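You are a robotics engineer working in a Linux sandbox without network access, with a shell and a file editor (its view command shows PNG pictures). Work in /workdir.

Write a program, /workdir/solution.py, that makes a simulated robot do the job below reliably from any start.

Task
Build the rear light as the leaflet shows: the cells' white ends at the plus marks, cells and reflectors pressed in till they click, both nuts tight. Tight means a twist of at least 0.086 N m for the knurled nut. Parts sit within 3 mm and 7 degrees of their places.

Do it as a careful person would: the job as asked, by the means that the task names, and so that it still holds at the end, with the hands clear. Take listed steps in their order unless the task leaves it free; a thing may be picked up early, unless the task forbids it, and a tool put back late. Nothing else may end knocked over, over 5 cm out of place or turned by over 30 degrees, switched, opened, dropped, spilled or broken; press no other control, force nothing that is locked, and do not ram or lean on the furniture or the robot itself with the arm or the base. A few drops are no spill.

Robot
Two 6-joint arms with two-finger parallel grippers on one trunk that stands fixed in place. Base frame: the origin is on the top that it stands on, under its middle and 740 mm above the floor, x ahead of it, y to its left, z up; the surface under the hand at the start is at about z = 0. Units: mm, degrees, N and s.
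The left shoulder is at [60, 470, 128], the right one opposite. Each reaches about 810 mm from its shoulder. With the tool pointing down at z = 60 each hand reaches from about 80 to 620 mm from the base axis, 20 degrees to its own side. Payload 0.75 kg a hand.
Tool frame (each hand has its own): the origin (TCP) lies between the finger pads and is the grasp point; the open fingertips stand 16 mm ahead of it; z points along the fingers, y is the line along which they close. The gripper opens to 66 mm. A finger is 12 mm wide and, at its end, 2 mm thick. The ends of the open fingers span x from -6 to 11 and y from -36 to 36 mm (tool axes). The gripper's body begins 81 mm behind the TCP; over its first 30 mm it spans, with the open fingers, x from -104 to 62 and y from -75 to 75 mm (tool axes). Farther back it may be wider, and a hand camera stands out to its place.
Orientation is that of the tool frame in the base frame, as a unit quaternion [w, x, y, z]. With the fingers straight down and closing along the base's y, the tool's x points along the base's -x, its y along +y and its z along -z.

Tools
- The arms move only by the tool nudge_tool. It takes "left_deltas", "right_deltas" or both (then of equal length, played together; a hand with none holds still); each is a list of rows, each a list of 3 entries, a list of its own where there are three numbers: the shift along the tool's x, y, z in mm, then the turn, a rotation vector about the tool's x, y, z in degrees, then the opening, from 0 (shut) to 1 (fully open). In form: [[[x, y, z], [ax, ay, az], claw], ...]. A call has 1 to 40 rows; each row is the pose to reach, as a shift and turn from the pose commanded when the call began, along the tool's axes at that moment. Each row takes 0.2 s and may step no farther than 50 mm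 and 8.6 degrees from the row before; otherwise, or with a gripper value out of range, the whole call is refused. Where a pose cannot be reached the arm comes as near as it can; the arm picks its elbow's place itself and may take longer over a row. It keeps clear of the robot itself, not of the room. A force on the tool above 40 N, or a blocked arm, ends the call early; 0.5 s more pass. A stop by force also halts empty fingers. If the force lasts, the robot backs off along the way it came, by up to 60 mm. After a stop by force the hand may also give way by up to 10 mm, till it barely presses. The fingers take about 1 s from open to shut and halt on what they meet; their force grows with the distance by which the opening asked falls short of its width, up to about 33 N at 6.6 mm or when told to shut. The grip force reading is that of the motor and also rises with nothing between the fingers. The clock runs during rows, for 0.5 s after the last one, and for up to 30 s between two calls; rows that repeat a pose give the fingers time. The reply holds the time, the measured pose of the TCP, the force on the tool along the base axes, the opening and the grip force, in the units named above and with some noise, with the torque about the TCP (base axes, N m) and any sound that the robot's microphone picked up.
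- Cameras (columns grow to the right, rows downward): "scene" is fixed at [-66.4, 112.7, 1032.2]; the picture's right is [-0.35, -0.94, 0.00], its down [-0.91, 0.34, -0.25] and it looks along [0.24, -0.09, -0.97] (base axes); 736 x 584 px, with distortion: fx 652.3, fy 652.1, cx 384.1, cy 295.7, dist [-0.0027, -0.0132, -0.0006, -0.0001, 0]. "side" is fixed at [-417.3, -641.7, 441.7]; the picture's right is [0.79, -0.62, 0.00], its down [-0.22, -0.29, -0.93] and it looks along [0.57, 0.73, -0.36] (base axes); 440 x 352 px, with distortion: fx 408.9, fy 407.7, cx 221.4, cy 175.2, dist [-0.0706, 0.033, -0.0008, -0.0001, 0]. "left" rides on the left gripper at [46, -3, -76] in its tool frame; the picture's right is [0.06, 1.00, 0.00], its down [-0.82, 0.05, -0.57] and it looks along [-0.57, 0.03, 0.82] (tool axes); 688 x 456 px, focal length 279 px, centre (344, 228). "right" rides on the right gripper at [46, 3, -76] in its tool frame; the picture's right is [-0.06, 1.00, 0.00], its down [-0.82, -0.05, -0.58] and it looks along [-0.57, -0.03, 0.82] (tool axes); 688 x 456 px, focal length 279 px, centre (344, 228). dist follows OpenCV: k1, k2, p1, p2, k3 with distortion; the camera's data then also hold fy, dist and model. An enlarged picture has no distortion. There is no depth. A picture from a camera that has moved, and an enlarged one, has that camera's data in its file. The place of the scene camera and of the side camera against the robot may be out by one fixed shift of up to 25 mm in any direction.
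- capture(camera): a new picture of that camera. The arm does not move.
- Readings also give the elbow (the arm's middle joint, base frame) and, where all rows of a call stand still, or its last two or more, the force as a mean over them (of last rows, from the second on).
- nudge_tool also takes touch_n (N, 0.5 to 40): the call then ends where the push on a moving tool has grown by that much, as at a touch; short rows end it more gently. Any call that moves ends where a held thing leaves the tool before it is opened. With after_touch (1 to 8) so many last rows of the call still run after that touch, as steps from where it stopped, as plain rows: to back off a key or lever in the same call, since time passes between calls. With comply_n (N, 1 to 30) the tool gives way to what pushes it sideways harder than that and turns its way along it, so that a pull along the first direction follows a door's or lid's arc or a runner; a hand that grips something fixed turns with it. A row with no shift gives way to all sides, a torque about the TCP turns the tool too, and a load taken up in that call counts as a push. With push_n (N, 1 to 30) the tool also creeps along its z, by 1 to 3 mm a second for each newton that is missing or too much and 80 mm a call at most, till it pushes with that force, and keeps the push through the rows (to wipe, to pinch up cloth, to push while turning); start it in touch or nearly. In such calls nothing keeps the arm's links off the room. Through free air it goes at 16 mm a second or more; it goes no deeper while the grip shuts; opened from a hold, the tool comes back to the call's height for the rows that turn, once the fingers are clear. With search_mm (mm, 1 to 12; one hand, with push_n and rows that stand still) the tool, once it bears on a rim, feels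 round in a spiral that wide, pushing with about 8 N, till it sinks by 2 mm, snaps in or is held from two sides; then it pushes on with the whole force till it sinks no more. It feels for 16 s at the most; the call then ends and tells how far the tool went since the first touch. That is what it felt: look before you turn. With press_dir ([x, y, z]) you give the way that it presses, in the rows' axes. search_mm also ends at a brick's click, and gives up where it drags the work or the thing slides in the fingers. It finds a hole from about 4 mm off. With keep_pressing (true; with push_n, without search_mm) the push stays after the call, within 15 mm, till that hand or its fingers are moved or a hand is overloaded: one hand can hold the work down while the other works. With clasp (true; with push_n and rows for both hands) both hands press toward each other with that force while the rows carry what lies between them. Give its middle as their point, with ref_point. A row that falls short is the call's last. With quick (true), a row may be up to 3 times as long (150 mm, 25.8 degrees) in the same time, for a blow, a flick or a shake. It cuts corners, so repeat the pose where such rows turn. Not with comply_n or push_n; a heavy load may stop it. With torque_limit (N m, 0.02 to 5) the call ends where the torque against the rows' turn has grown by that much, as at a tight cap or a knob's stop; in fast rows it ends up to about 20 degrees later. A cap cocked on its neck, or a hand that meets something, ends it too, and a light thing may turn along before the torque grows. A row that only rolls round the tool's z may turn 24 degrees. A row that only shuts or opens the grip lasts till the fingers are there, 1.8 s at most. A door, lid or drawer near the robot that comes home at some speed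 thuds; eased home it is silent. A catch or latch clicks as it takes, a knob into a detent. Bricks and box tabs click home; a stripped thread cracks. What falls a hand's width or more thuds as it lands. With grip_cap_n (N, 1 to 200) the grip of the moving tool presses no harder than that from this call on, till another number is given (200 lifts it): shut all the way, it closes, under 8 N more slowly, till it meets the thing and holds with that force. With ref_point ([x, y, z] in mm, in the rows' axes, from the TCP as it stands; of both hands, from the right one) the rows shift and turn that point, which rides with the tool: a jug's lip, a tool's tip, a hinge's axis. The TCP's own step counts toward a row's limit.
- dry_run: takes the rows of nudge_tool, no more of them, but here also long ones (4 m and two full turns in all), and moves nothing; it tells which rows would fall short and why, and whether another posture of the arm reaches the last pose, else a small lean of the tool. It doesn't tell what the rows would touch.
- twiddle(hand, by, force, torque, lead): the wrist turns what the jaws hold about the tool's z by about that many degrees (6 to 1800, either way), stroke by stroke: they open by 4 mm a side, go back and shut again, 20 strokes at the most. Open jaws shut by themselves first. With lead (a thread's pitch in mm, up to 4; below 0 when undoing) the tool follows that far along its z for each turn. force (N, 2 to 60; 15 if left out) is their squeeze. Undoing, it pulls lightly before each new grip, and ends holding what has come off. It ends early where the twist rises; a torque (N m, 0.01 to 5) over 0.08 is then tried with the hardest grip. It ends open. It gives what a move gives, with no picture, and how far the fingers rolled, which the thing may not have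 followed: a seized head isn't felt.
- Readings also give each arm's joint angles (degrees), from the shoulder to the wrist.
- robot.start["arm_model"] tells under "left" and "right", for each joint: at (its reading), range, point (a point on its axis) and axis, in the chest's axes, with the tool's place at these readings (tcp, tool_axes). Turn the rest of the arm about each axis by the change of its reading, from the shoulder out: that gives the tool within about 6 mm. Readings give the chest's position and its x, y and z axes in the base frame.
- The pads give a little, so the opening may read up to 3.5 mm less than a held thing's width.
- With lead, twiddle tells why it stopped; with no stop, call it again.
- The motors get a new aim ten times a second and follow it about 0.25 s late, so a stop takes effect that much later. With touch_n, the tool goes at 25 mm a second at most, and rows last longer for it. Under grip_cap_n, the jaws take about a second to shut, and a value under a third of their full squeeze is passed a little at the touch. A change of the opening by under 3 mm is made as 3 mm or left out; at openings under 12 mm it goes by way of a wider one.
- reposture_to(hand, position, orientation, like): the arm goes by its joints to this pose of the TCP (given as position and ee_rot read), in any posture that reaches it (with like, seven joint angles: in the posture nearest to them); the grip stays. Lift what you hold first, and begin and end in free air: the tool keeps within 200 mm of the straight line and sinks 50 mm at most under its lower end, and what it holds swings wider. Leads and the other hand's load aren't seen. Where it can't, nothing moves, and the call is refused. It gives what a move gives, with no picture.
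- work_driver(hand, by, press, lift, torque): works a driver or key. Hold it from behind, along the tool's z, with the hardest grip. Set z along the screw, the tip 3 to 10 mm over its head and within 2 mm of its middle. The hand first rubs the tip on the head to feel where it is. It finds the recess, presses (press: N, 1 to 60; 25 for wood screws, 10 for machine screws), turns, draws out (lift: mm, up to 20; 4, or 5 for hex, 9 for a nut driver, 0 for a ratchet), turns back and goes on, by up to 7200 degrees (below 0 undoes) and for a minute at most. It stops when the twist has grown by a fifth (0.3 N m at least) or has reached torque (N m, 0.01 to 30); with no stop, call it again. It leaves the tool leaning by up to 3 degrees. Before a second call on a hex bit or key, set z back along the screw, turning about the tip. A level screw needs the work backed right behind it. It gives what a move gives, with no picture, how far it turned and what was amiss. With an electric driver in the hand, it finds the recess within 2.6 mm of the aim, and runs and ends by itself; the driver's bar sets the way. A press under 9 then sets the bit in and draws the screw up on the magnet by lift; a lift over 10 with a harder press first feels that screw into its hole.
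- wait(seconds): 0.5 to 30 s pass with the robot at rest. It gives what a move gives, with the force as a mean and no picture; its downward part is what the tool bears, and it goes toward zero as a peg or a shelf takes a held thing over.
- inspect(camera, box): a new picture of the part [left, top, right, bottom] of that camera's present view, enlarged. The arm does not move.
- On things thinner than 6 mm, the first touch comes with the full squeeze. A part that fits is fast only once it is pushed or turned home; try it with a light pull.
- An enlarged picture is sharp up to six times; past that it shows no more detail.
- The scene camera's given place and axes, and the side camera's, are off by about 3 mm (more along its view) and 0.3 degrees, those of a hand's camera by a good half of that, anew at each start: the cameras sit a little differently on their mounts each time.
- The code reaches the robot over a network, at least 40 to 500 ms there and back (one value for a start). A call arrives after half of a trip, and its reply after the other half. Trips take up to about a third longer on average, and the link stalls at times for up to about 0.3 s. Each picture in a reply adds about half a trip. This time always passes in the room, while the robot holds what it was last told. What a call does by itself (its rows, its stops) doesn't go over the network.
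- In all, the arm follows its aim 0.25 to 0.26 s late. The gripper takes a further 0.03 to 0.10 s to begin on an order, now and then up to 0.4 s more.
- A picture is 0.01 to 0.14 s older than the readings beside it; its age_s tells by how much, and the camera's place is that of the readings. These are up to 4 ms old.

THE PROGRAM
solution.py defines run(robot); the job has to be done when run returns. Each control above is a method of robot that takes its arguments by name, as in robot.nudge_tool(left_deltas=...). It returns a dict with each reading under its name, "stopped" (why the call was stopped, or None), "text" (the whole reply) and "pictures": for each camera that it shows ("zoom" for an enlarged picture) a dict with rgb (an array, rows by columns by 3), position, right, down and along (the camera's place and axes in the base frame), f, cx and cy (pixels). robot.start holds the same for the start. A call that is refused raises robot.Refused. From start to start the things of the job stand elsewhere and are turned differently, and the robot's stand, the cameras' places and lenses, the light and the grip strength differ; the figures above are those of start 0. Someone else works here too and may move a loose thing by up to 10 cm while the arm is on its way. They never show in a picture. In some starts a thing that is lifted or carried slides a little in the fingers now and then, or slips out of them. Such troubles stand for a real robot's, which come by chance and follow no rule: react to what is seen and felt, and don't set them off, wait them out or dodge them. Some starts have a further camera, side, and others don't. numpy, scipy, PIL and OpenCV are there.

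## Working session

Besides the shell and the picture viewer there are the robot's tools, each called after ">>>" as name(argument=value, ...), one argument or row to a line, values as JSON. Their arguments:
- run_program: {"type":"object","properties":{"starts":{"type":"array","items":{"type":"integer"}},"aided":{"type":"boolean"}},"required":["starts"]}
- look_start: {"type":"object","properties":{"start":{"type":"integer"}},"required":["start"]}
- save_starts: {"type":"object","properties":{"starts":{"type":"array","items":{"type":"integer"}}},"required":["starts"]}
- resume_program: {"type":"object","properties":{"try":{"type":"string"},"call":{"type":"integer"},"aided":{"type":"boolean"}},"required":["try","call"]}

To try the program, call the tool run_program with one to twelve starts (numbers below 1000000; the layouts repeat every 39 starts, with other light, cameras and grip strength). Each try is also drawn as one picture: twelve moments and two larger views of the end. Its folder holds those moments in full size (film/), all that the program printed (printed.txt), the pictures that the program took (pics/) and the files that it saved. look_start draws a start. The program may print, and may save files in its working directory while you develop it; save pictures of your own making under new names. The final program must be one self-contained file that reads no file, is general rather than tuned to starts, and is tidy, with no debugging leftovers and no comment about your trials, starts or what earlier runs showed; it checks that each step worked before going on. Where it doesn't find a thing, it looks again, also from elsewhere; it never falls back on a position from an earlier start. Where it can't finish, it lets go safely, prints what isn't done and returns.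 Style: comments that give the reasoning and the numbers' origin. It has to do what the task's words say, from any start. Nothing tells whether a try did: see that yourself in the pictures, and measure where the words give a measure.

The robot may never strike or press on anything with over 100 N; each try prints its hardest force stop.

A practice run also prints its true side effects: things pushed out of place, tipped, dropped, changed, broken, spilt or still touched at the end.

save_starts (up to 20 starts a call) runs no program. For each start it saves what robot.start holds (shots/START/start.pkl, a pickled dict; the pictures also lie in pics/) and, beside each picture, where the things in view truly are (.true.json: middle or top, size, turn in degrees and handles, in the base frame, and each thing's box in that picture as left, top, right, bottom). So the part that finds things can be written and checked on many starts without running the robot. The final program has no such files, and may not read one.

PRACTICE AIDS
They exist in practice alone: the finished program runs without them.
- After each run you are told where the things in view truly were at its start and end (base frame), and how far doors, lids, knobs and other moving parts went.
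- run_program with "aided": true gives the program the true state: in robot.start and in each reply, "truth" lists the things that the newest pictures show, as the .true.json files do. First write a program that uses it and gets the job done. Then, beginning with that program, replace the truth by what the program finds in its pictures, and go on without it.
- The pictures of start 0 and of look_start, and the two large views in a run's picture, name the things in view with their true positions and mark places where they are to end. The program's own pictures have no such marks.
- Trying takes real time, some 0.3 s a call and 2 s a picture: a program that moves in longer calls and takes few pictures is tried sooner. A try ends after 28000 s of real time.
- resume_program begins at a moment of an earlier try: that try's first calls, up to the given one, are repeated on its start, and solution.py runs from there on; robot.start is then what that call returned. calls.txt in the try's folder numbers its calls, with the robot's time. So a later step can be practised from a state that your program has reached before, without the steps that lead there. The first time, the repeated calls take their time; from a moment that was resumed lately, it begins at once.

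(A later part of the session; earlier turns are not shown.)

```bash
cd /workdir && cat src/d_arm.py
```

```text
# ----------------------------------------------------------------------------------------
# The arms. The joints run from the shoulder to the wrist's roll; side is 1 (left) or -1.
# ----------------------------------------------------------------------------------------
UPPER_ARM, FOREARM, HAND = np.array([60.0, 0, 300]), 300.0, 199.6       # from start["arm_model"]
JOINT_LOW = np.array([-170, -100, 28, -170, 8, -168])       # a little inside the joints' ranges,
JOINT_HIGH = np.array([170, 68, 170, 170, 122, 168])        # and clear of a straight elbow or wrist
STIFFNESS = np.array([0.75, 4.6, 4.0, 0.18, 0.65, 0.18])    # N m a degree: torque reading against deflection
FULL_OPENING = 66.0
DOWN = np.diag([-1.0, 1, -1])


class Trouble(Exception):
    """A step did not go as it should."""


def shoulder(side):
    return np.array([60.0, 470 * side, 128])


def chain(q, side):
    """The tool's pose, and its twist per degree of each joint."""
    R, at = np.eye(3), shoulder(side)
    axes, points = [], []
    links = (0 * EZ, UPPER_ARM, FOREARM * EZ, 0 * EZ, 0 * EZ, HAND * EZ)
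    for angle, axis, link in zip(q, (-side * EZ, EY, EY, -side * EZ, EY, -side * EZ), links):
        axes.append(R @ axis)
        points.append(at)
        R = R @ turn(axis * angle)
        at = at + R @ link
    return pose(at, R), np.c_[np.cross(axes, at - np.array(points)) * DEG, axes].T


def joints_for(T, side):
    """The joints for a tool pose, elbow up. Out of reach, the elbow comes out straight."""
    wrist = T[:3, 3] - HAND * T[:3, 2] - shoulder(side)
    upper, kink = norm(UPPER_ARM), heading(UPPER_ARM[::-2])
    bend = math.acos(np.clip((wrist @ wrist - upper ** 2 - FOREARM ** 2) / (2 * upper * FOREARM), -1, 1))
    lean = heading((wrist[2], norm(wrist[:2])))
    lean -= heading((upper + FOREARM * math.cos(bend), FOREARM * math.sin(bend)))
    W = (turn(EZ * heading(wrist)) @ turn(EY * (lean + bend / DEG))).T @ T[:3, :3]
    return np.array([-side * heading(wrist), lean - kink, kink + bend / DEG, -side * heading(W[:2, 2]),
                     angle_between(W[:, 2], EZ), -side * heading((-W[2, 0], W[2, 1]))])


def camera_mount(side):
    """The hand camera in the tool's frame, as the robot's data have it."""
    axes = [[.0599 * side, .9982, 0], [-.8168, .049 * side, -.5748], [-.5737, .0344 * side, .8183]]
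    return pose((46.5, -2.75 * side, -76.1), Rotation.from_matrix(np.transpose(axes)).as_matrix())


class Calibration:
    """Where the fingers truly are for given joint readings, learnt from sightings of the holder.

    The unknowns are each joint's zero, the shift and tilt of the arm's foot, and the shift and
    tilt of the fingers on the wrist.
    """
    SPREAD = np.array([1.5, 1, 1, 3, 2.5, 2.5, 12, 12, 3, 0.25, 0.25, 0.4, 0.3, 0.7, 0.15, 0.15])
    FLOOR = np.diag([0.2, 0.2, 0.2, 0.05, 0.05, 0.05]) ** 2        # what this model leaves unexplained

    def __init__(self, side):
        self.side = side
        self.values = np.zeros(len(self.SPREAD))
        self.covariance = np.diag(self.SPREAD ** 2)
        self.sightings = []

    def predict(self, q):
        """The tool's true pose, and its twist per unit of each unknown."""
        v = self.values
        middle = pose((250, 0, 0))           # the foot tilts about the middle of the work
        foot = displaced(middle, np.r_[v[6:11], 0]) @ inverse(middle)
        T, J = chain(q + v[:6], self.side)
        T = foot @ T @ pose(v[11:14], turn(np.r_[v[14:], 0]))
        moves = [freedom(frame, (1, 1, 1), (1, 1, 0), T[:3, 3]) for frame in (middle, T)]
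        return T, np.c_[J, moves[0], moves[1]]

    def joints(self, T, rounds=3):
        q = joints_for(T, self.side) - self.values[:6]
        for _ in range(rounds):
            model = chain(q + self.values[:6], self.side)[0]
            q = joints_for(model @ inverse(self.predict(q)[0]) @ T, self.side) - self.values[:6]
        return np.r_[q[:5], wrap(q[5])]

    def learn(self, q, T, covariance):
        self.sightings.append((q, T, np.linalg.inv(covariance + self.FLOOR)))
        for _ in range(2):
            H, b = np.diag(self.SPREAD ** -2.0), -self.values / self.SPREAD ** 2
            for joints, seen, weight in self.sightings:
                expected, J = self.predict(joints)
                miss = gap(seen, expected)
                weight = weight / max(1.0, miss @ weight @ miss / 40) if seen is not T else weight
                H, b = H + J.T @ weight @ J, b + J.T @ weight @ miss
            self.covariance = np.linalg.inv(H)
            self.values = self.values + self.covariance @ b


class Arm:
    """Moves one arm's fingers to true poses, in spite of its soft, sticking joints."""

    def __init__(self, robot, name):
        self.robot, self.name = robot, name
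        self.side = 1 if name == "left" else -1
        self.calibration = Calibration(self.side)
        self.mount, self.lens = camera_mount(self.side), None
        self.load = self.held = None         # what the fingers hold, and its pose in the tool's frame
        self.clicked = False
        self.read(robot.start)
        self.command, self.in_step = self.q.copy(), False
        self.claw = min(self.opening / FULL_OPENING, 1.0)
        self.learnt_lag = np.zeros((2, 6))

    def read(self, reply):
        # The angles come rounded to 0.1 degrees, about 1 mm at the tool; its position is finer.
        q = np.delete(reply[self.name + "_joint angles"], 2)
        T, J = chain(q, self.side)
        miss = np.array(reply[self.name + "_position"]) - T[:3, 3]
        self.q = q + np.linalg.solve(J[:3].T @ J[:3] + 3 * np.eye(6), J[:3].T @ miss)
        self.opening = float(reply[self.name + "_opening"])
        self.force = np.array(reply.get(self.name + "_mean force", reply[self.name + "_ft_force"]))
        for sound in re.findall(r"\b(snap|click|pop)\b", reply["text"]):
            self.clicked = sound != "pop"    # a pop is a push fit that comes apart again
        self.reply = reply

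    @property
    def tool(self):
        return self.calibration.predict(self.q)[0]

    @property
    def camera(self):
        return self.tool @ self.mount

    def effort(self, T):
        """0 for a comfortable pose, more near a straight elbow or the wrist's stop, infinite out of reach."""
        q = self.calibration.joints(T, rounds=1)
        if (q < JOINT_LOW).any() or (q > JOINT_HIGH).any():
            return math.inf
        return max(0, 52 - q[2]) * 0.25 + max(0, abs(q[5]) - 135) * 0.05

    def within_reach(self, T):
        """T, drawn toward the shoulder as far as the elbow needs."""
        toward = np.r_[unit(shoulder(self.side)[:2] - T[:2, 3]), 0, 0, 0, 0]
        for _ in range(30):
            if self.calibration.joints(T, rounds=1)[2] > JOINT_LOW[2]:
                break
            T = displaced(T, toward * 6)
        return T

    def lag(self, q):
        """How far the joints stop from their command when they come rising (row 0) or falling."""
        reach = norm((chain(q, self.side)[0] @ [0, 0, -HAND, 1])[:2] - shoulder(self.side)[:2])
        return np.array([[-0.15, 0.3, 0.05, -0.2, -0.2, -0.25], [0.15, reach / 260, 0.95, 0.2, 0.2, 0.25]])

    def way_through(self, commands, step, turn_step):
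        """Poses on straight lines through these joint commands. The tool turns as the joints do."""
        poses, last = [], self.command
        for q in commands:
            a, b = chain(last, self.side)[0], chain(q, self.side)[0]
            turning = np.abs([[-1, 0, 0, 0, 0, 1], [0, 0, 0, 1, 0, 0], [0, 1, 1, 0, 1, 0]] @ (q - last)).sum()
            count = max(1, math.ceil(norm(b[:3, 3] - a[:3, 3]) / step), math.ceil(turning / turn_step))
            for t in np.arange(1, count + 1) / count:
                R = chain(last + t * (q - last), self.side)[0][:3, :3]
                poses.append(pose(a[:3, 3] + t * (b[:3, 3] - a[:3, 3]), R))
            last = q
        return poses

    def rows(self, start, poses):
        rows, last = [], 0 * EZ
        for T in poses:
            move = inverse(start) @ T
            vector = turn_vector(move[:3, :3])       # past half a turn it has to count on, not flip
            last = min(vector, vector - 360 * unit(vector), key=lambda v: norm(v - last))
            rows.append([move[:3, 3].tolist(), last.tolist(), self.claw])
        return {self.name + "_deltas": rows}

    def allows(self, *poses):
        """Whether the robot, which keeps clear of itself, would come down to the last of these poses."""
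        way = self.way_through([self.calibration.joints(T) for T in poses], 150, 30)[-40:]
        reply = self.robot.dry_run(**self.rows(chain(self.command, self.side)[0], way))
        short = reply.get(self.name + " hand would fall short", "").split("(")[0]
        return str(len(way)) not in re.findall(r"\d+", short)

    def send(self, commands, opening=None, step=25.0, turn_step=7.5, hold=0, **options):
        """Plays the way through these joint commands."""
        self.claw = self.claw if opening is None else float(np.clip(opening / FULL_OPENING, 0, 1))
        start, poses = chain(self.command, self.side)[0], self.way_through(commands, step, turn_step)
        poses += poses[-1:] * hold
        self.command = commands[-1]
        while poses:
            part, poses = poses[:40], poses[40:]
            self.read(self.robot.nudge_tool(**self.rows(start, part), **options))
            if self.reply["stopped"]:
                self.lose_step()
                raise Trouble(self.reply["stopped"])
            start = part[-1]
        if "short" in self.reply["text"]:
            self.lose_step()

    def set_fingers(self, opening, **options):
        self.send([self.command], opening, **options)

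    @property
    def roll(self):
        """The wrist's angle, clockwise from the middle of its range."""
        return -self.side * self.q[5]

    def roll_to(self, angle, pace=23.0, **options):
        """Turns the wrist alone, by pace degrees a row."""
        self.send([np.r_[self.command[:5], -self.side * angle]], turn_step=pace, **options)

    def lose_step(self):
        """The robot has set its command itself; take it to lie amid the joints' play."""
        self.command, self.in_step = self.q - self.lag(self.q).mean(0), False

    def get_in_step(self):
        """Rows count from the last command, so that has to be known. For free air only."""
        T = chain(self.command, self.side)[0]
        self.read(self.robot.reposture_to(
            hand=self.name, position=T[:3, 3].tolist(), like=np.insert(self.command, 2, 0).tolist(),
            orientation=np.roll(Rotation.from_matrix(T[:3, :3]).as_quat(), 1).tolist()))
        self.in_step = True

    def go(self, *poses, **options):
        """Through these true poses, each joint's command set ahead by what that joint will lag."""
        commands, last, command = [], self.q, self.command
        for T in poses:
            q = self.calibration.joints(T)
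            falling, moving = (q < last).astype(int), np.abs(q - last) > 0.035
            lag = (self.lag(q) + self.learnt_lag)[falling, range(6)]
            command = np.where(moving, q - lag, command)
            commands.append(command)
            last = q
        self.send(commands, **options)
        self.learnt_lag[falling, range(6)] += np.clip(self.q - q, -0.5, 0.5) * moving
        self.learnt_lag = np.clip(self.learnt_lag, -0.7, 0.7)

    def sunk(self, command, depth):
        """The command moved straight down, with everything else about it left as it is."""
        T = chain(command, self.side)[0]
        J = chain(self.q + self.calibration.values[:6], self.side)[1]
        way = chain(self.q, self.side)[1] @ np.linalg.solve(J, [0, 0, -depth, 0, 0, 0])
        return command + wrap(joints_for(displaced(T, np.r_[way[:3], 0, 0, 0]), self.side) - command)

    def wound(self, force):
        """How far the joints' commands must lead for the fingertips to exert this force.

        A command that merely lies deeper would also shove sideways and tip the hand.
        """
        T, J = chain(self.q + self.calibration.values[:6], self.side)
        return J.T @ np.r_[np.divide(force, DEG), np.cross(TIP_Z * T[:3, 2], force)] / 1000 / STIFFNESS

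    def lower(self, T, most):
        """Sinks to T. Where it is held up, it pushes ever harder, till something clicks or the push
        has grown to most. Gives the height that is left."""
        command, start = self.command, self.tool[2, 3]
        push, moving, self.clicked = 0, True, False
        for _ in range(30):
            height = self.tool[2, 3]
            if height - T[2, 3] < 0.6 or self.clicked or norm(self.force) > 34:      # the robot stops at 40 N
                break
            # Up to 7 N, it may be nothing but a sticking joint that holds the hand up.
            if not moving and push >= most + 9 * (self.force[2] < 7):
                break
            depth = np.clip(height - T[2, 3], 1, 6) * moving
            push += 3 * (not moving)
            self.send([self.sunk(command, start - height + depth) + self.wound(-push * EZ)], step=4, hold=1)
            moving = height - self.tool[2, 3] > max(0.5 * depth, 0.8)
        return self.tool[2, 3] - T[2, 3]

    def relax(self, depth=0.0):
        """Takes all strain off the joints, so that the hand neither jumps when the fingers let go
        nor sags, by more than depth, when it is shaken."""
        self.send([self.sunk(self.q - self.lag(self.q).mean(0), depth)], step=5)

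    def lift(self, height):
        """Straight up. The first, short step takes up the joints' play."""
        self.go(raised(self.tool, 2), raised(self.tool, height), step=6)

    def miss(self, T, points):
        """How far some points of the tool are from where T has them: sideways, upward, and the angle."""
        now = self.tool
        off = np.atleast_2d(carry(now, points) - carry(T, points))
        return np.linalg.norm(off[:, :2], axis=1).max(), off[:, 2].mean(), norm(gap(now, T)[3:])

    def come_down(self, T, points, tolerance, tries=6):
        """Lowers the tool through free air to T, till the points are within tolerance of their plumb lines.

        The joints stick when they turn back, so each correction goes with a step down. The last step
        corrects nothing: it shows that the tool will go on straight.
        """
        if not self.in_step:
            self.get_in_step()
        for attempt in range(tries):
            allowed = tolerance * (1 + 0.2 * attempt)
            self.go(raised(T, 16), raised(T, 12), step=8)
            for height in (9, 6, 3):
                aside, _, angle = self.miss(T, points)
                if aside < 0.7 * allowed and angle < 0.8:
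                    break
                self.go(raised(T, height))
            self.send([self.sunk(self.command, self.miss(T, points)[1])], step=5)
            aside, above, angle = self.miss(T, points)
            if aside < allowed and angle < 1.3 and abs(above) < 2.2:
                return True
        return False

    def look(self, points=None):
        """A picture from the hand's camera, enlarged to show these points (camera's frame) if any."""
        if points is None:
            picture = self.robot.capture(camera=self.name)["pictures"][self.name]
        else:
            pixels, size = self.lens.project(points), self.lens.size
            share = np.clip(((np.ptp(pixels, axis=0) + 50) / size).max(), 0.36, 1)
            corner = np.clip((pixels.min(0) + pixels.max(0) - share * size) / 2, 0, size * (1 - share))
            box = [int(v) for v in (*corner, *(corner + share * size))]
            picture = self.robot.inspect(camera=self.name, box=box)["pictures"]["zoom"]
        view = View(picture, [carry(inverse(self.mount), o) for o in finger_outlines(self.opening)])
        self.q = self.q + wrap(joints_for(view.pose @ inverse(camera_mount(self.side)), self.side) - self.q)
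        return view

    def find_mount(self):
        """The camera sits a little off its place; the edges of the open fingers tell how."""
        self.lens = View(self.robot.capture(camera=self.name)["pictures"][self.name])
        seen = inverse(camera_mount(self.side))
        free = freedom(np.eye(4), (1.5, 1.5, 2), (0.15, 0.15, 0.15), seen[:3, 3])
        fit = search(fingers_shape(self.opening), seen, [self.lens], free)
        if fit.share > 0.6:
            self.mount = inverse(fit.pose)
        return fit.share > 0.6

    def sight(self, view, shape, T, play=None, others=()):
        """Fits a shape that is expected at T and learns from it where the arm is. play holds the twists
        (camera's frame) by which the thing itself may be off. Gives the fit."""
        tool, J = self.calibration.predict(self.q)
        camera = tool @ self.mount
        seen = inverse(camera) @ T
        effect = -freedom(inverse(camera) @ pose(tool[:3, 3]), (1, 1, 1), (1, 1, 1), seen[:3, 3])
        doubt = np.linalg.cholesky(J @ self.calibration.covariance @ J.T + 4 * Calibration.FLOOR)
        play = np.zeros((6, 1)) if play is None else play
        fit = search(shape, seen, [view], np.c_[effect @ doubt, play], others)
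        if fit.share > 0.45 and fit.count > 30:
            back = np.linalg.inv(effect)
            self.calibration.learn(self.q.copy(), displaced(tool, back @ gap(fit.pose, seen)),
                                   back @ (fit.covariance + play @ play.T) @ back.T)
        return fit


def raised(T, height):
    return displaced(T, [0, 0, height, 0, 0, 0])
```

```bash
cd /workdir && cat src/b_vision.py
```

```text
# ----------------------------------------------------------------------------------------
# Vision: a thing's pose is found by laying its known edges onto the edges in a picture.
# ----------------------------------------------------------------------------------------
# A tone is a mix of log R, G, B that is higher on a thing than beside it. Steps in it do not
# depend on exposure or colour cast. ANY takes a step of either sign.
ANY, LIGHT, DARK, RED, GREEN, TEAL, YELLOW, BLUE, PALE = range(9)
TONES = np.array([[0, 0, 0], [.33, .34, .33], [-.33, -.34, -.33], [1, -.7, -.3], [-.6, 1, -.4],
                  [-1, .6, .4], [.4, .6, -1], [-.5, -1.5, 2], [.2, 0, .8]], np.float32)
OUTLINE, MARK, FLANK = range(3)


class View:
    """One picture with its lens and the camera's pose as read."""

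    def __init__(self, picture, hidden=()):
        self.rgb = np.asarray(picture["rgb"])
        self.f, self.centre = float(picture["f"]), np.array([picture["cx"], picture["cy"]])
        self.dist = np.array(picture.get("dist", [0] * 5), float)
        self.fy = float(picture.get("fy", self.f))
        u, _, vt = np.linalg.svd(np.array([picture[k] for k in ("right", "down", "along")], float).T)
        self.pose = pose(picture["position"], u @ vt)
        self.size = np.array(self.rgb.shape[1::-1])
        self.smooth = cv2.GaussianBlur(self.rgb.astype(np.float32), (0, 0), 0.7)
        self.clear = np.ones(self.rgb.shape[:2], np.uint8)
        for outline in hidden:
            cv2.fillPoly(self.clear, [np.round(self.project(outline)).astype(np.int32)], 0)

    def project(self, points):
        """Pixels of points given in the camera's frame."""
        n = points[..., :2] / np.maximum(points[..., 2:], 1.0)
        if self.dist.any():
            r2 = np.minimum((n * n).sum(-1, keepdims=True), 1.5)
            n = n * (1 + self.dist[0] * r2 + self.dist[1] * r2 * r2)
        return n * [self.f, self.fy] + self.centre

    def shows(self, pixels, margin=3):
        inside = ((pixels >= margin) & (pixels < self.size - 1 - margin)).all(-1)
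        at = np.clip(np.round(pixels), 0, self.size - 1).astype(int)
        return inside & (self.clear[at[..., 1], at[..., 0]] > 0)

    def colours(self, pixels):
        flat = pixels.reshape(len(pixels), -1, 2).astype(np.float32)
        found = cv2.remap(self.smooth, flat, None, cv2.INTER_LINEAR, borderMode=cv2.BORDER_REPLICATE)
        return found.reshape(pixels.shape[:-1] + (3,))


class Shape:
    """Points along a thing's edges, and boxes that stand for its bulk.

    An OUTLINE point lies on a rounded edge between two faces and counts while just one of them
    faces the camera. A MARK is a border on one face. A FLANK lies on a cylinder's axis and
    stands for one of its two sides. Each has the direction that leads off the thing.
    """

    def __init__(self, rough=0.2):
        self.points = np.zeros((0, 15))     # place, tangent, two normals, radius, kind, tone
        self.boxes = []
        self.rough = rough                  # how far the true edges may stray from these

    def add(self, places, tangent, first, second, radius, kind, tone):
        rows = np.zeros((len(places), 15))
        rows[:, :3], rows[:, 3:6], rows[:, 6:9], rows[:, 9:12] = places, tangent, first, second
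        rows[:, 12:] = radius, kind, tone
        self.points = np.vstack([self.points, rows])

    def line(self, a, b, first, second, kind, tone, radius=0.0, count=None):
        a, b = np.array(a, float), np.array(b, float)
        count = count or int(np.clip(round(norm(b - a) / 1.5), 2, 36))
        along = (np.arange(count)[:, None] + 0.8) / (count + 0.6)
        self.add(a + along * (b - a), unit(b - a), first, second, radius, kind, tone)

    def ring(self, centre, size, face, kind, tone, radius=0.0, count=40, hole=False):
        a = unit(np.cross(face, EY))
        t = (np.arange(count)[:, None] + 0.5) * 2 * math.pi / count
        out = np.cos(t) * a + np.sin(t) * np.cross(face, a)
        self.add(np.array(centre) + out * (size - radius) - face * radius, np.cross(face, out), face,
                 -out if hole else out, radius, kind, tone)

    def flanks(self, a, b, size, tone, count=None):
        for side in (EX, -EX):
            self.line(a, b, side, side, FLANK, tone, size, count)

    def border(self, corners, z, kind, tone, radius=0.0, face=EZ, count=None):
        """The sides of a level polygon whose corners run anticlockwise."""
        corners = np.c_[corners, np.full(len(corners), z)]
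        for a, b in zip(corners, np.roll(corners, -1, 0)):
            out = unit(np.cross(b - a, EZ))
            inward = (out + face) * radius
            self.line(a - inward, b - inward, face, out, kind, tone, radius, count)

    def band(self, corners, z, tone, count):
        """The lower end of a colour on the sides of an upright prism."""
        corners = np.c_[corners, np.full(len(corners), z)]
        for a, b in zip(corners, np.roll(corners, -1, 0)):
            self.line(a, b, unit(np.cross(b - a, EZ)), -EZ, MARK, tone, count=count)

    def uprights(self, half_x, half_y, low, high, tone, radius, count):
        for x, y in rectangle(0, 0, half_x - radius, half_y - radius):
            self.line((x, y, low), (x, y, high), np.sign(x) * EX, np.sign(y) * EY, OUTLINE, tone, radius, count)

    def solid(self, centre, half_x, half_y, low, high):
        self.boxes.append((np.array([centre[0], centre[1], (low + high) / 2]),
                           np.array([half_x, half_y, (high - low) / 2])))

    def round_solid(self, centre, size, low, high):
        for a in (20, 45, 70):
            self.solid(centre, size * math.cos(a * DEG), size * math.sin(a * DEG), low, high)

    def distance(self, points):
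        """From each point to the nearest box; below zero inside."""
        centres, halves = np.transpose(self.boxes, (1, 0, 2))
        beyond = np.abs(points[:, None] - centres) - halves
        return (np.linalg.norm(np.maximum(beyond, 0), axis=2) + np.minimum(beyond.max(2), 0)).min(1)

    def hides(self, points, eye, margin):
        """Which of the points lie behind this shape's boxes, grown by margin, as seen from eye."""
        hidden = np.zeros(len(points), bool)
        ray = eye - points
        ray[np.abs(ray) < 1e-6] = 1e-6
        for centre, half in self.boxes:
            a, b = (centre - half - margin - points) / ray, (centre + half + margin - points) / ray
            enter, leave = np.minimum(a, b).max(1), np.maximum(a, b).min(1)
            hidden |= (enter < leave) & (enter > 0) & (enter < 1)
        return hidden

    def seen_from(self, eye):
        """Places, tangents, outward directions and tones of all points, and which of them show."""
        P = self.points
        kind, first, second = P[:, 13], P[:, 6:9], P[:, 9:12]
        sight = unit(eye - P[:, :3])
        a, b = (sight * first).sum(1), (sight * second).sum(1)
        across = unit(np.cross(P[:, 3:6], sight))
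        lean = np.where((kind == MARK)[:, None], second, first + second)
        sign = np.where(kind == FLANK, first[:, 0], np.sign((across * lean).sum(1)))
        out = across * sign[:, None]
        places = P[:, :3] + out * P[:, 12:13]
        shown = np.where(kind == MARK, a > 0.15, (kind == FLANK) | (a * b < 0))
        return places, P[:, 3:6], out, P[:, 14].astype(int), shown & ~self.hides(places, eye, 0.2)


def rectangle(x, y, half_x, half_y):
    return np.array([[1, 1], [-1, 1], [-1, -1], [1, -1]]) * [half_x, half_y] + [x, y]


def visible_edges(shape, T, view, others=()):
    """Edge points of the shape, at T in the camera's frame, that the view should show."""
    places, tangents, out, tones, shown = shape.seen_from(inverse(T)[:3, 3])
    points = carry(T, places)
    for other, where in others:
        back = inverse(where)
        within = carry(back, points)
        shown &= ~other.hides(within, back[:3, 3], 0.8) & (other.distance(within) > -0.7)
    pixels = view.project(points)
    shown &= view.shows(pixels) & (points[:, 2] > 20)
    index = np.flatnonzero(shown)
    points, pixels = points[index], pixels[index]
    along = unit(view.project(points + 0.1 * tangents[index] @ T[:3, :3].T) - pixels)
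    normals = along[:, ::-1] * [1, -1]
    outward = view.project(points + 0.1 * out[index] @ T[:3, :3].T) - pixels
    normals *= np.where((normals * outward).sum(1, keepdims=True) < 0, -1, 1)
    return places[index], pixels, normals, tones[index], index


def edge_profiles(view, pixels, normals, tones, reach):
    """How much each place within reach pixels across an edge looks like it (0 to 1), and the step."""
    steps = np.arange(-reach - 2, reach + 3)[None, :, None, None]
    beside = np.array([-1.5, 0, 1.5])[None, None, :, None]
    n = normals[:, None, None, :]
    rgb = view.colours(pixels[:, None, None, :] + n * steps + n[..., ::-1] * [1, -1] * beside).mean(2)
    size = np.linalg.norm(rgb[:, :-2] - rgb[:, 2:], axis=2)
    log = np.log(rgb + 20)                   # the 20 keeps the grain in dark places small
    drop = log[:, :-2] - log[:, 2:]
    signed = np.einsum("nkc,nc->nk", drop, TONES[tones])
    signed = np.where((tones == ANY)[:, None], np.linalg.norm(drop, axis=2) * 0.6, signed)
    signed = np.maximum(signed - 0.02, 0)
    return signed / (signed + 0.12), size


def find_edges(view, pixels, normals, tones, reach):
    """For each point, the offset of the best edge along its normal and that edge's quality."""
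    quality, size = edge_profiles(view, pixels, normals, tones, reach)
    before, here, after = size[:, :-2], size[:, 1:-1], size[:, 2:]
    offsets = np.arange(-reach, reach + 1)
    score = quality[:, 1:-1] * ((here >= before) & (here > after))
    best = (score * np.exp(-0.7 * (offsets / reach) ** 2)).argmax(1)
    at = np.arange(len(best)), best
    fine = 0.5 * (before[at] - after[at]) / np.minimum(before[at] - 2 * here[at] + after[at], -1e-6)
    return offsets[best] + np.clip(fine, -0.5, 0.5), score[at]


def freedom(frame, shifts, turns, origin):
    """Twists (columns) of a thing at origin when frame shifts and turns along its own axes by these sizes."""
    R, lever = frame[:3, :3], origin - frame[:3, 3]
    columns = [np.r_[R[:, k] * s, 0, 0, 0] for k, s in enumerate(shifts) if s]
    columns += [np.r_[np.cross(R[:, k], lever) * s * DEG, R[:, k] * s] for k, s in enumerate(turns) if s]
    return np.array(columns).T


def pixel_slopes(view, T, places, normals):
    """Pixels along each normal per unit of a twist of T."""
    points = carry(T, places)
    z = points[:, 2:]
    slope = np.c_[normals, -(normals * points[:, :2] / z).sum(1)] * view.f / z
    return np.c_[slope, np.cross(points - T[:3, 3], slope) * DEG]


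class Fit:
    """A pose in the camera's frame with its covariance, the share and number of edge points that
    agree with it, and how many standard deviations it lies from what was expected."""

    def __init__(self, T, share=0.0, count=0, strain=0.0, information=0.0):
        self.pose, self.share, self.count, self.strain = T, share, count, strain
        # Neighbouring points err alike, so they count for a quarter each.
        self.covariance = np.linalg.inv(information / 4 + np.eye(6) * 1e-4)


def refine(shape, T, views, free, others=(), reach=6, start=None):
    """Gauss-Newton on the edges; free holds the twists, of one standard deviation each, that T may take."""
    z = np.zeros(free.shape[1]) if start is None else np.array(start, float)
    fit, slack = Fit(T), max(1.2, shape.rough * views[0].f / max(T[2, 3], 50))      # in pixels
    for width in (reach, reach, reach * 0.6, reach * 0.4, 0, 0):
        width = int(max(width, slack + 1))
        now = displaced(T, free @ z)
        slopes, offsets, weights = [], [], []
        for view in views:
            places, pixels, normals, tones, _ = visible_edges(shape, now, view, others)
            if len(places):
                offset, quality = find_edges(view, pixels, normals, tones, width)
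                slopes.append(pixel_slopes(view, now, places, normals))
                offsets.append(offset)
                weights.append(quality)
        if sum(map(len, offsets)) < 8:
            return Fit(T)
        slopes, e, quality = np.vstack(slopes), np.concatenate(offsets), np.concatenate(weights)
        J, step = slopes @ free, np.zeros_like(z)
        for scale in np.geomspace(width * 0.5, max(width * 0.15, slack / 2), 5):
            w = quality / (1 + ((e - J @ step) / scale) ** 2) ** 2 / max(scale, 1.0) ** 2
            H = J.T @ (J * w[:, None]) + np.eye(len(z))
            step = np.linalg.solve(H, J.T @ (w * e) - z)
        z += step
        agree = (np.abs(e - J @ step) < slack) & (quality > 0.25)
        fit = Fit(displaced(T, free @ z), agree.mean(), int(agree.sum()), norm(z), slopes.T @ (slopes * w[:, None]))
    return fit


def gradients(rgb, width):
    """The fall of log colour over so many pixels, to the right and downward."""
    log = cv2.GaussianBlur(np.log(rgb + 20), (0, 0), width * 0.4)
    return cv2.Sobel(log, -1, 1, 0, scale=-width / 8), cv2.Sobel(log, -1, 0, 1, scale=-width / 8)


def likeness(drop, tone):
    """From -1 to 1: how much a fall of log colour is like an edge of this tone."""
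    signed = np.linalg.norm(drop, axis=-1) * 0.6 if tone == ANY else drop @ TONES[tone]
    return signed / (np.abs(signed) + 0.12)


def search(shape, T, views, free, others=(), keep=4):
    """Like refine, but from afar: slides the edges over the first view and refines the best matches."""
    view = views[0]
    places, pixels, normals, tones, _ = visible_edges(shape, T, view, others)
    if len(places) < 8:
        return Fit(T)
    every = max(1, len(places) // 130)
    places, pixels, normals, tones = places[::every], pixels[::every], normals[::every], tones[::every]
    moves = np.concatenate([pixel_slopes(view, T, places, np.tile(n, (len(places), 1))) @ free
                            for n in np.eye(2)])
    _, spread, axes = np.linalg.svd(moves / math.sqrt(len(places)), full_matrices=False)
    if spread[0] < 2.0:
        return refine(shape, T, views, free, others)
    # A grid out to 2.7 standard deviations along the directions that move the edges most.
    pitch = 3.0
    while np.prod(2 * np.floor(2.7 * spread / pitch) + 1) > 30000:
        pitch *= 1.15
    ranges = [np.arange(-(2.7 * s // pitch), 2.7 * s // pitch + 1) * pitch / max(s, 1e-6) for s in spread]
    grid = np.stack(np.meshgrid(*ranges), -1).reshape(-1, len(spread))
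    grid = grid[np.linalg.norm(grid, axis=1) < 3.2] @ axes
    shifted = (moves @ grid.T).reshape(2, len(places), -1) + pixels.T[:, :, None]
    x, y = (np.clip(np.round(shifted[k]), 0, view.size[k] - 1).astype(int) for k in (0, 1))
    window = np.s_[y.min():y.max() + 1, x.min():x.max() + 1]
    (gx, gy), clear = gradients(view.smooth[window], pitch), view.clear[window]
    x, y, score = x - x.min(), y - y.min(), np.zeros(len(grid))
    for i, (n, tone) in enumerate(zip(normals, tones)):
        score += likeness(gx[y[i], x[i]] * n[0] + gy[y[i], x[i]] * n[1], tone) * clear[y[i], x[i]]
    score = score / len(places) - 0.006 * (grid ** 2).sum(1)
    fits = []
    for _ in range(keep):
        best = score.argmax()
        if score[best] < 0:
            break
        fits.append(refine(shape, T, views, free, others, max(6, 1.5 * pitch), grid[best]))
        score[np.linalg.norm((grid - grid[best]) @ axes.T * spread, axis=1) < 1.7 * pitch] = -1
    return max(fits, key=lambda fit: fit.share * fit.count * (fit.strain < 7), default=Fit(T))


def from_above(view, camera, centre, half, pitch):
    """A square of a level plane, as a camera at the same point would show it looking straight down."""
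    count = 2 * math.ceil(half / pitch) + 1
    fine = math.ceil(pitch)
    steps = (np.arange(count * fine) - (count * fine - 1) / 2) * pitch / fine
    points = carry(inverse(camera), centre + steps[None, :, None] * EX - steps[:, None, None] * EY)
    pixels = view.project(points)
    rgb = cv2.resize(view.colours(pixels), (count, count), interpolation=cv2.INTER_AREA)
    eye = camera[:3, 3] - centre
    flat = View(dict(rgb=rgb, f=eye[2] / pitch, cx=count // 2 + eye[0] / pitch, cy=count // 2 - eye[1] / pitch,
                     position=camera[:3, 3], right=EX, down=-EY, along=-EZ))
    shown = (view.shows(pixels) & (points[..., 2] > 20))[::fine, ::fine]
    return flat, cv2.erode(shown.astype(np.uint8), np.ones((3, 3)))


def likely_poses(shape, height, yaws, pitch, view, camera, middle, half):
    """Slides the shape, standing at this height, over a square of the table. Gives (score, pose) pairs."""
    size = np.linalg.norm(shape.points[:, :2], axis=1).max()
    centre = np.array([*middle, (shape.points[:, 2].max() + shape.points[:, 2].min()) / 2 + height])
    flat, shown = from_above(view, camera, centre, half + 1.2 * size + 20, pitch)
    if not shown.any():
        return []
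    gx, gy = (g * shown[..., None] for g in gradients(flat.rgb, 2.0))
    n, maps, scores = math.ceil(half / pitch), {}, []
    for yaw in yaws:
        T = inverse(flat.pose) @ pose((*middle, height), yaw=yaw)
        _, pixels, normals, tones, _ = visible_edges(shape, T, flat)
        every = max(1, len(pixels) // 60)
        pixels = np.clip(np.round(pixels[::every]), n, len(shown) - n - 1).astype(int)
        total = np.zeros((2 * n + 1, 2 * n + 1), np.float32)
        for (x, y), normal, tone in zip(pixels, normals[::every], tones[::every]):
            key = tone, round(heading(normal) / 22.5) % 16
            if key not in maps:
                maps[key] = likeness(gx * math.cos(key[1] * 22.5 * DEG) + gy * math.sin(key[1] * 22.5 * DEG), tone)
            total += maps[key][y - n:y + n + 1, x - n:x + n + 1]
        scores.append(total / max(len(pixels), 1))
    best, turned = np.max(scores, 0), np.argmax(scores, 0)
    peaks = (best == cv2.dilate(best, np.ones((7, 7)))) & (best > 0.15)
    return [(best[i, j], pose((middle[0] + (j - n) * pitch, middle[1] - (i - n) * pitch, height), yaw=yaws[turned[i, j]]))
            for i, j in zip(*np.nonzero(peaks))]
```

```bash
cd /workdir && cat src/c_shapes.py dev/dbg.py dev/res.py dev/sum.sh; ls; ls runs 2>/dev/null | tail -30
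```

```text
# ----------------------------------------------------------------------------------------
# The things. All sizes were measured in enlarged camera pictures. The holder's frame stands on
# the table under the middle of the housing, x toward the plus marks and y along its length.
# A part's frame lies in the middle of its underside, a cell's in the middle of its axis.
# ----------------------------------------------------------------------------------------
PLATE_Z, FLOOR_Z, WALL_Z, PEG_Z, STUD_Z = 13.8, 30.0, 37.9, 41.8, 66.5
BOARD_TOP, COVER_TOP, FRAME_TOP = 8.6, 19.1, 21.1
CELL_Y, STUD_Y, FRAME_Y = 38.0, 61.0, 33.0
TIP_Z = 16.2                                 # the fingertips, ahead of the TCP


def hexagon(x, y, size):
    t = np.arange(6) * 60 * DEG
    return np.c_[x + size * np.cos(t), y + size * np.sin(t)]


def holder_shape():
    shape = Shape()
    shape.border(rectangle(0, 0, 55, 105), PLATE_Z, OUTLINE, BLUE, 1.2, count=30)
    shape.border(rectangle(0, 0, 29, 72), WALL_Z, OUTLINE, DARK, 0.5, count=24)
    shape.solid((0, 0), 55, 105, 0, 12.5)
    shape.solid((0, 0), 29, 72, PLATE_Z, 28)
    a, w = 3.3, 1.14
    plus = np.array([(a, -w), (a, w), (w, w), (w, a), (-w, a), (-w, w), (-a, w), (-a, -w), (-w, -w),
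                     (-w, -a), (w, -a), (w, -w)])
    for s in (1, -1):
        for t in (1, -1):                    # bolts, cell clips and contact tabs
            shape.border(hexagon(44 * t, 94 * s, 5.75), 18, OUTLINE, LIGHT, 0.3, count=3)
            shape.solid((44 * t, 94 * s), 4.5, 4.5, PLATE_Z, 17.3)
            for u in (9.1, -9.1):
                shape.solid((19.5 * t, CELL_Y * s + u), 3, 1.5, 28, 39.3)
            shape.solid((26 * t, CELL_Y * s), 0.5, 5, 28, 42.3)
        shape.solid((28 * s, 0), 1, 72, 28, WALL_Z)
        shape.solid((0, 71 * s), 29, 1, 28, WALL_Z)
        # The label under each cell, with its minus and plus marks.
        shape.border(rectangle(0, CELL_Y * s, 17.08, 4.65), 32.5, MARK, LIGHT, count=12)
        shape.border(rectangle(-13.1, CELL_Y * s, 0.85, 2.73), 32.5, MARK, DARK, count=2)
        shape.border(plus + [13.3, CELL_Y * s], 32.5, MARK, RED, count=1)
        # The clamp at each end, the stud with its boss, and the peg for the board.
        shape.border(rectangle(0, 80.15 * s, 11.6, 7.55), 33, OUTLINE, LIGHT, 0.4, count=8)
        shape.solid((0, 80.15 * s), 11.3, 7.2, PLATE_Z, 32.3)
        shape.solid((0, 80.15 * s), 4.5, 4.5, 33, 36)
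        shape.flanks((0, STUD_Y * s, 44), (0, STUD_Y * s, 65), 2.5, ANY, count=12)
        shape.ring((0, STUD_Y * s, STUD_Z), 1.5, EZ, OUTLINE, ANY, count=10)
        shape.solid((0, STUD_Y * s), 2.5, 2.5, 28, STUD_Z)
        shape.solid((0, STUD_Y * s), 5, 5, 28, 36.8)
        shape.flanks((16, 11 * s, 32), (16, 11 * s, 39), 2, DARK, count=5)
        shape.solid((16, 11 * s), 2, 2, 28, PEG_Z)
    return shape


def tray_shape():
    shape = Shape()
    shape.border(rectangle(0, 0, 34, 50), 6, OUTLINE, RED, count=20)
    shape.band(rectangle(0, 0, 34, 50), 0, RED, 20)
    shape.solid((0, 0), 34, 50, 0, 6)
    for x in (20, -20):                      # the nubs that keep a cell from rolling
        for y in (-31.7, -16.3, 16.3, 31.7):
            shape.solid((x, y), 3, 1.5, 6, 9.5)
    return shape


def leaflet_shape():
    """The lower part of the leaflet's card. Its frame lies in the middle of the foot, x away from the robot."""
    shape = Shape()
    slope = np.array([math.sin(35 * DEG), 0, math.cos(35 * DEG)])
    face = np.cross(slope, EY)
    shape.line((0, -210, 2), (0, 210, 2), face, -slope, MARK, PALE, count=36)
    for s in (1, -1):
        shape.line((0, 210 * s, 2), slope * 90 + (0, 210 * s, 2), face, s * EY, MARK, PALE, count=12)
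    for z in range(0, 270, 15):
        shape.solid((0.35 * z + 105, 0), 95 - 0.35 * z, 209, z, z + 15)
    return shape


def robot_shape():
    """The mast, which leans backward, and the arms' feet, about the base frame's origin."""
    shape = Shape()
    for size, top in ((52, 42), (44, 62), (34, 95)):
        shape.round_solid((0, 0), size, 0, top)
    for z in range(95, 400, 30):
        shape.solid((-0.35 * (z - 80), 0), 25, 20, z, z + 30)
    for s in (1, -1):
        shape.round_solid((60, 470 * s), 108, 0, 22)
        shape.round_solid((60, 470 * s), 66, 0, 160)
    shape.points = np.zeros((1, 15))
    return shape


def board_shape():
    shape = Shape()
    outline = rectangle(0, 0, 23, 17)
    shape.border(outline, BOARD_TOP, OUTLINE, GREEN, 0.35, count=20)
    shape.band(outline, 7.6, GREEN, 20)
    shape.border(outline, 0, OUTLINE, ANY, 0.4, -EZ, count=8)
    for s in (1, -1):
        shape.ring((16, 11 * s, BOARD_TOP), 2.9, EZ, OUTLINE, ANY, count=16, hole=True)
        shape.ring((16, 11 * s, 7.6), 2.6, EZ, MARK, GREEN, count=12, hole=True)
    shape.ring((0, 0, BOARD_TOP), 4.45, -EZ, OUTLINE, PALE, count=20)
    shape.ring((0, 0, 12.6), 4.45, EZ, OUTLINE, PALE, count=20)
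    shape.border(rectangle(-18.3, 9.2, 2.5, 4), 9.9, OUTLINE, DARK, count=4)
    shape.border(rectangle(-18.3, -10, 2.5, 3), 9.9, OUTLINE, DARK, count=4)
    shape.solid((0, 0), 23, 17, 0, 7.5)
    shape.solid((0, 0), 3.2, 3.2, 7.5, 14)
    return shape


def cup_shape(near=False):
    """The cup is a mirror: its sides look like the table, and its rim is pale but for a gripper near it."""
    shape = Shape()
    shape.ring((0, 0, 10.5), 12.1, EZ, MARK, ANY if near else PALE, count=64)
    if near:
        shape.ring((0, 0, 10.5), 11, EZ, MARK, ANY, count=56)
    shape.ring((0, 0, 0), 12.1, -EZ, OUTLINE, ANY, count=16)
    shape.round_solid((0, 0), 11.6, 0, 10.2)
    return shape


def cell_shape():
    """The white end lies toward x; its nub stands out to x = 25."""
    shape = Shape()
    shape.flanks(-23.5 * EX, 11 * EX, 7.13, TEAL, 24)
    shape.flanks(12.5 * EX, 22.5 * EX, 7.16, PALE, 8)
    shape.ring(-25.15 * EX, 7.13, -EX, OUTLINE, TEAL, 0.8, 30)
    shape.ring(23.9 * EX, 7.16, EX, OUTLINE, PALE, 0.85, 30)
    t = (np.arange(30)[:, None] + 0.5) * 12 * DEG
    out = np.cos(t) * EY + np.sin(t) * EZ
    shape.add(11.9 * EX + 7.16 * out, np.cross(EX, out), out, EX, 0, MARK, TEAL)
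    for a in (20, 45, 70):
        shape.solid((-0.9, 0), 23.7, 6.6 * math.cos(a * DEG), -6.6 * math.sin(a * DEG), 6.6 * math.sin(a * DEG))
    return shape


def cover_shape():
    shape = Shape()
    outline = rectangle(0, 0, 29.05, 72)
    shape.border(outline, 19.3, OUTLINE, RED, 0.4, count=30)
    shape.border(outline, 0, OUTLINE, RED, 0.3, -EZ, count=30)
    shape.uprights(29.05, 72, 1, 19, RED, 0.4, 8)
    shape.ring((0, 0, 19.3), 12.5, EZ, MARK, ANY, count=24)
    for s in (1, -1):
        shape.ring((0, STUD_Y * s, 19.3), 3.1, EZ, OUTLINE, ANY, count=20, hole=True)
        shape.border(rectangle(0, FRAME_Y * s, 24.4, 17.2), FRAME_TOP, OUTLINE, ANY, count=8)
        shape.border(rectangle(0, FRAME_Y * s, 22.8, 15.3)[::-1], FRAME_TOP, OUTLINE, ANY, count=8)
    shape.solid((0, 0), 29, 72, 0, COVER_TOP)
    return shape


def nut_shape(near=False):
    """On the table it is yellow with a dark hole; on the cover it mirrors the red, and the stud shines."""
    shape, tone = Shape(rough=0.45), ANY if near else YELLOW      # rough with its knurling
    shape.ring((0, 0, 11), 8.8, EZ, OUTLINE, tone, count=48)
    shape.ring((0, 0, 0), 8.8, -EZ, OUTLINE, tone, count=40)
    shape.flanks(0.5 * EZ, 10.5 * EZ, 9.0, tone, 10)
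    shape.ring((0, 0, 11), 2.85, EZ, MARK, ANY if near else LIGHT, count=30, hole=True)
    shape.round_solid((0, 0), 8.5, 0, 10.7)
    return shape


def reflector_shape(near=False):
    """Over the red cover its outline has no colour of its own, and the frame hides its foot."""
    shape, tone = Shape(), ANY if near else RED
    outline = rectangle(0, 0, 21.66, 14.17)
    shape.border(outline, 10, OUTLINE, tone, 0.8, count=20)
    shape.band(outline, 4, RED, 20)
    shape.uprights(21.66, 14.17, 4.5, 9.3, tone, 0.6, 4)
    if not near:
        shape.border(rectangle(0, 0, 22, 14.5), 0, OUTLINE, DARK, 0.5, -EZ, count=12)
    shape.solid((0, 0), 21.6, 14.1, 0, 10)
    return shape


def fingers_shape(opening):
    """The edges of both fingers that face the hand camera, in the tool's frame."""
    shape = Shape()
    for s in (1, -1):
        def at(x, y, z):
            return x, s * (opening / 2 + y), z
        shape.line(at(8.5, 0.05, TIP_Z), at(-1.2, 0.05, TIP_Z), -EZ, -s * EY, MARK, DARK, count=10)
        shape.line(at(-1.2, 0.05, TIP_Z), at(-15.7, 3.9, -25), -EZ, -EX, MARK, DARK, count=24)
        shape.line(at(8.5, 1.65, TIP_Z), at(15.3, 18.4, -20), -EZ, EZ, MARK, DARK, count=24)
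    return shape


def finger_outlines(opening):
    """What the fingers hide from the hand camera, with a margin of about 1 mm."""
    outline = np.array([(10, -0.8, 17.5), (10, 2.8, 17.5), (17, 19.5, -20), (24, 30, -42), (24, 90, -42),
                        (-60, 90, -42), (-75, 4, -45), (-17, 2.6, -25), (-2.2, -0.8, TIP_Z)])
    return [(outline + [0, opening / 2, 0]) * [1, s, 1] for s in (1, -1)]


@functools.cache
def finger_points(opening):
    """Points all over the outside of both fingers, up to 60 mm behind their tips."""
    points = []
    for up in (0, 3, 6, 10, 14, 19, 24, 30, 36, 44, 52, 60):
        thick = 1.8 + 0.463 * min(up, 45)
        for x in np.linspace(-1.2 - 0.35 * up, 8.5 + 0.19 * up, 4 + up // 8):
            points += [(x, s * (opening / 2 + y), TIP_Z - up) for s in (1, -1) for y in (0.3, thick)]
    return np.array(points)


def body_points():
    """The gripper's body and its camera, by the figures in the robot's description."""
    x, y = np.meshgrid(np.linspace(-104, 62, 8), np.linspace(-75, 75, 7))
    box = [np.c_[x.ravel(), y.ravel(), np.full(x.size, z)] for z in (-81, -115)]
    camera = [(x, y, z) for x, z in ((30, -78), (66, -58), (82, -80)) for y in (-22, 0, 22)]
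    return np.vstack(box + [camera])


# ---------------- development only ----------------
import pickle, time, builtins, traceback
np.set_printoptions(linewidth=200, suppress=True, precision=2)
DBG = dict(n=0, save=True, verbose=1, calls=0, keep=True, log=[], t0=time.time())
KINDS = {k.name: k for k in (HOLDER, TRAY, LEAFLET, ROBOT, *PARTS)}
class Proxy:
    def __init__(self, robot): self._r = robot; self.start = robot.start; self.Refused = robot.Refused
    def __getattr__(self, name):
        f = getattr(self._r, name)
        def call(**kw):
            r = f(**kw); DBG["calls"] += 1
            if "truth" in r: DBG["truth"] = r["truth"]
            if name == "dry_run" and "every row" not in r["text"] and DBG["verbose"] > 1: print("   dry", r["text"][:200])
            return r
        return call
def overlay(shape, T, view, others=()):
    img = (255 * (view.rgb[:, :, ::-1] / 255.) ** .7).astype(np.uint8)
    img[view.clear == 0, 2] = np.maximum(img[view.clear == 0, 2], 60)
    places, pixels, normals, tones, _ = visible_edges(shape, T, view, others)
    if len(places):
        o, q = find_edges(view, pixels, normals, tones, 2)
        for p, a, b in zip(pixels, o, q):
            cv2.circle(img, tuple(np.round(p * 8).astype(int)), 8, (0, 255, 0) if abs(a) < 1.2 and b > .25 else (255, 0, 255), -1, cv2.LINE_AA, 3)
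    return img
_search = search
def search(shape, T, views, free, others=(), keep=4):
    fit = _search(shape, T, views, free, others, keep)
    import sys
    who = sys._getframe(1).f_code.co_name
    if who == "sight": who = sys._getframe(2).f_code.co_name
    if who != "find":
        name = next((k.name.split()[-1] for k in (HOLDER, *PARTS) if k.shape is shape or k.near is shape), "other")
        DBG["n"] += 1
        if DBG["verbose"]: print(f"   [{DBG['n']}] {who} {name} share {fit.share:.2f} n {fit.count} strain {fit.strain:.1f} moved {gap(fit.pose, T)}")
        if DBG["save"]:
            img = overlay(shape, fit.pose, views[0], others)
            cv2.putText(img, f"{DBG['n']} {who} {name} {fit.share:.2f}", (4, 30), 0, .6, (0, 255, 255), 1)
            cv2.imwrite(f"fit{DBG['n']:03d}.jpg", img)
            v = views[0]
            if DBG.get("keep"): pickle.dump(dict(n=DBG["n"], who=who, name=name, pose=fit.pose, prior=T, free=free, share=fit.share, f=v.f, centre=v.centre, cam=v.pose, png=cv2.imencode(".png", np.dstack([v.rgb, v.clear]))[1], others=[(o.boxes, w) for o, w in others], opening=DBG.get("opening"), boxes=list(shape.boxes)), open(f"fit{DBG['n']:03d}.pkl", "wb"))
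    return fit
_read = Arm.read
def read(self, reply):
    _read(self, reply); DBG["opening"] = self.opening; DBG["t"] = reply.get("time")
    extra = [l for l in reply.get("text", "").split("\n") if l and not l.startswith(("left_", "right_", "time", "chest", "left joints allow", "right joints allow", "stops so far"))]
    if reply is not self.robot.start and (extra or reply.get("stopped")): print("   t", reply["time"], "call", DBG["calls"], "REPLY", " / ".join(extra)[:300] or reply.get("stopped"))
    if hasattr(self, "command"): DBG["log"].append((DBG["calls"], self.name, self.in_step, self.command.copy(), self.q.copy(), self.force.copy(), np.array(reply[self.name + "_torque"]), self.opening))
Arm.read = read
_come = Arm.come_down
def come_down(self, T, point, tolerance, tries=6):
    n = DBG["calls"]; ok = _come(self, T, point, tolerance, tries)
    print(f"   come_down {ok} calls {DBG['calls'] - n} miss", np.array(self.miss(T, point)))
    return ok
Arm.come_down = come_down
def rel(T):
    g = inverse(DBG["job"].holder.pose) @ T
    return np.r_[g[:3, 3], g[:2, 2] / DEG, heading(g[:3, 0])]
_send = Arm.send
def send(self, *a, **kw):
    import sys
    f = sys._getframe(1)
    _send(self, *a, **kw)
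    if f.f_code.co_name == "lower" and DBG["verbose"]:
        T = inverse(DBG["job"].holder.pose) @ self.tool @ (self.held if self.load else pose(TIP_Z * EZ, DOWN))
        print(f"      lower d {f.f_locals['depth']:.1f} push {f.f_locals['push']}:", "part" if self.load else "tips", T[:3, 3], "tilt", T[:2, 2] / DEG, "yaw %.1f" % heading(T[:3, 0]), "F", self.force, "open", self.opening)
Arm.send = send
def dump(job, tag):
    things = job.things + [a.load for a in job.arms if a.load and a.load not in job.things]
    ix = lambda t: None if t is None else next(i for i, x in enumerate(things) if x is t)
    st = dict(calls=DBG["calls"], n=DBG["n"], things=[(t.kind.name, t.pose, t.quality) for t in things], fixed=list(map(ix, job.fixed)), fitted=list(map(ix, job.fitted)), loose=list(map(ix, job.loose)),
              holder=ix(job.holder), scene_camera=job.scene_camera, busy=job.busy and job.busy.name, surveyed=job.surveyed, missed=job.missed,
              seats={k.name: [(ix(s.base), s.place[:3, 3], ix(s.part), s.clicked, s.done) for s in v] for k, v in job.seats.items()},
              arms=[dict(cal=a.calibration.__dict__, load=ix(a.load), **{k: getattr(a, k) for k in ("mount", "held", "command", "in_step", "claw", "learnt_lag", "q", "opening", "force")}) for a in job.arms])
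    pickle.dump(st, open(f"state{DBG['calls']:04d}.pkl", "wb"))
    pickle.dump(DBG["log"], open("log.pkl", "wb"))
def restore(job, path):
    st = pickle.load(open(path, "rb")); DBG["calls"] = st["calls"]; DBG["n"] = st["n"]
    things = [Thing(KINDS[k], T, q) for k, T, q in st["things"]]; get = lambda i: None if i is None else things[i]
    job.fixed, job.fitted, job.loose = ([things[i] for i in st[k]] for k in ("fixed", "fitted", "loose"))
    job.holder, job.scene_camera, job.surveyed, job.missed = get(st["holder"]), st["scene_camera"], st["surveyed"], st["missed"]
    for k, v in st["seats"].items():
        job.seats[KINDS[k]] = []
        for base, place, part, clicked, done in v:
            s = Seat(KINDS[k], things[base], place); s.part, s.clicked, s.done = get(part), clicked, done; job.seats[KINDS[k]].append(s)
    for a, d in zip(job.arms, st["arms"]):
        a.calibration.__dict__.update(d.pop("cal")); a.load = get(d.pop("load")); a.__dict__.update(d)
        a.lens = View(job.robot.capture(camera=a.name)["pictures"][a.name])
        if a.name == st["busy"]: job.busy = a
def traced(cls, name, save=False, after=None):
    f = getattr(cls, name)
    def g(self, *a, **kw):
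        what = " ".join(x.kind.name + (str(x.pose[:2, 3].round()) if hasattr(x, "pose") else "") if hasattr(x, "kind") else x.name for x in a if hasattr(x, "kind") or hasattr(x, "name"))
        print(f"== {name} {what} | call {DBG['calls']} t {DBG.get('t')} real {time.time() - DBG['t0']:.0f}")
        if save and self.holder: dump(self, name)
        r = f(self, *a, **kw)
        if after: after(self, r, *a)
        return r
    setattr(cls, name, g)
traced(Job, "step", True); traced(Job, "put_in", True); traced(Job, "make_fast", True); traced(Job, "set_aside"); traced(Job, "press_home"); traced(Job, "tighten"); traced(Job, "screw", after=lambda job, r, *a: print("   turned", r)); traced(Job, "recover"); traced(Workplace, "sweep"); traced(Workplace, "calibrate")
traced(Job, "take", after=lambda job, arm, *a: print("   held", arm.name, arm.held[:3, 3], "lean", round(angle_between(arm.tool[:3, 2], -EZ)), "open", arm.opening))
traced(Job, "inspect_seat", after=lambda job, r, seat: print("   seat", rel(seat.part.pose), "offset", np.array(seat.offset()), *[(t["centre"], t["yaw"], t["tilt"]) for t in DBG.get("truth", []) if seat.kind.name in t["name"] and norm(np.array(t["centre"][:2]) - seat.pose[:2, 3]) < 25]))
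traced(Workplace, "survey", after=lambda job, r: print("   ", [(t.kind.name[:8], t.pose[:3, 3].round().tolist(), round(float(t.quality), 2)) for t in job.things[1:]]))
_init = Job.__init__
def init(self, robot):
    _init(self, robot); DBG["job"] = self
    if DBG.get("resume"): restore(self, DBG["resume"])
Job.__init__ = init
_run = run
def run(robot):
    try: _run(Proxy(robot))
    finally:
        pickle.dump(DBG["log"], open("log.pkl", "wb")); print("END calls", DBG["calls"], "real", round(time.time() - DBG["t0"]))
DBG["resume"] = "/workdir/runs/023_start1/state0440.pkl"
#!/bin/sh
# the unusual lines of a run
for d in "$@"; do echo "#### $d"; grep -n "trying again\|giving up\|not done\|REPLY\|== survey\|== sweep\|== set_aside\|come_down False\|Traceback\|Error\|^END" runs/$d/printed.txt | grep -v "heard: snap$\|torque grew" | cut -c1-190; done
b.sh
dev
pics
runs
shots
solution.py
src
src_old3
src_old4
start0
013_start17
013_start18
013_start20
013_start27
013_start3
013_start7
013_start8
014_start20
015_start0
016_start1
017_start1
018_start1
019_start1
020_start1
021_start1
022_start1
023_start1
023_start12
024_start1
025_start1
026_start1
027_start17
027_start5
027_start8
028_start47
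028_start55
028_start57
028_start58
028_start72
028_start76
```

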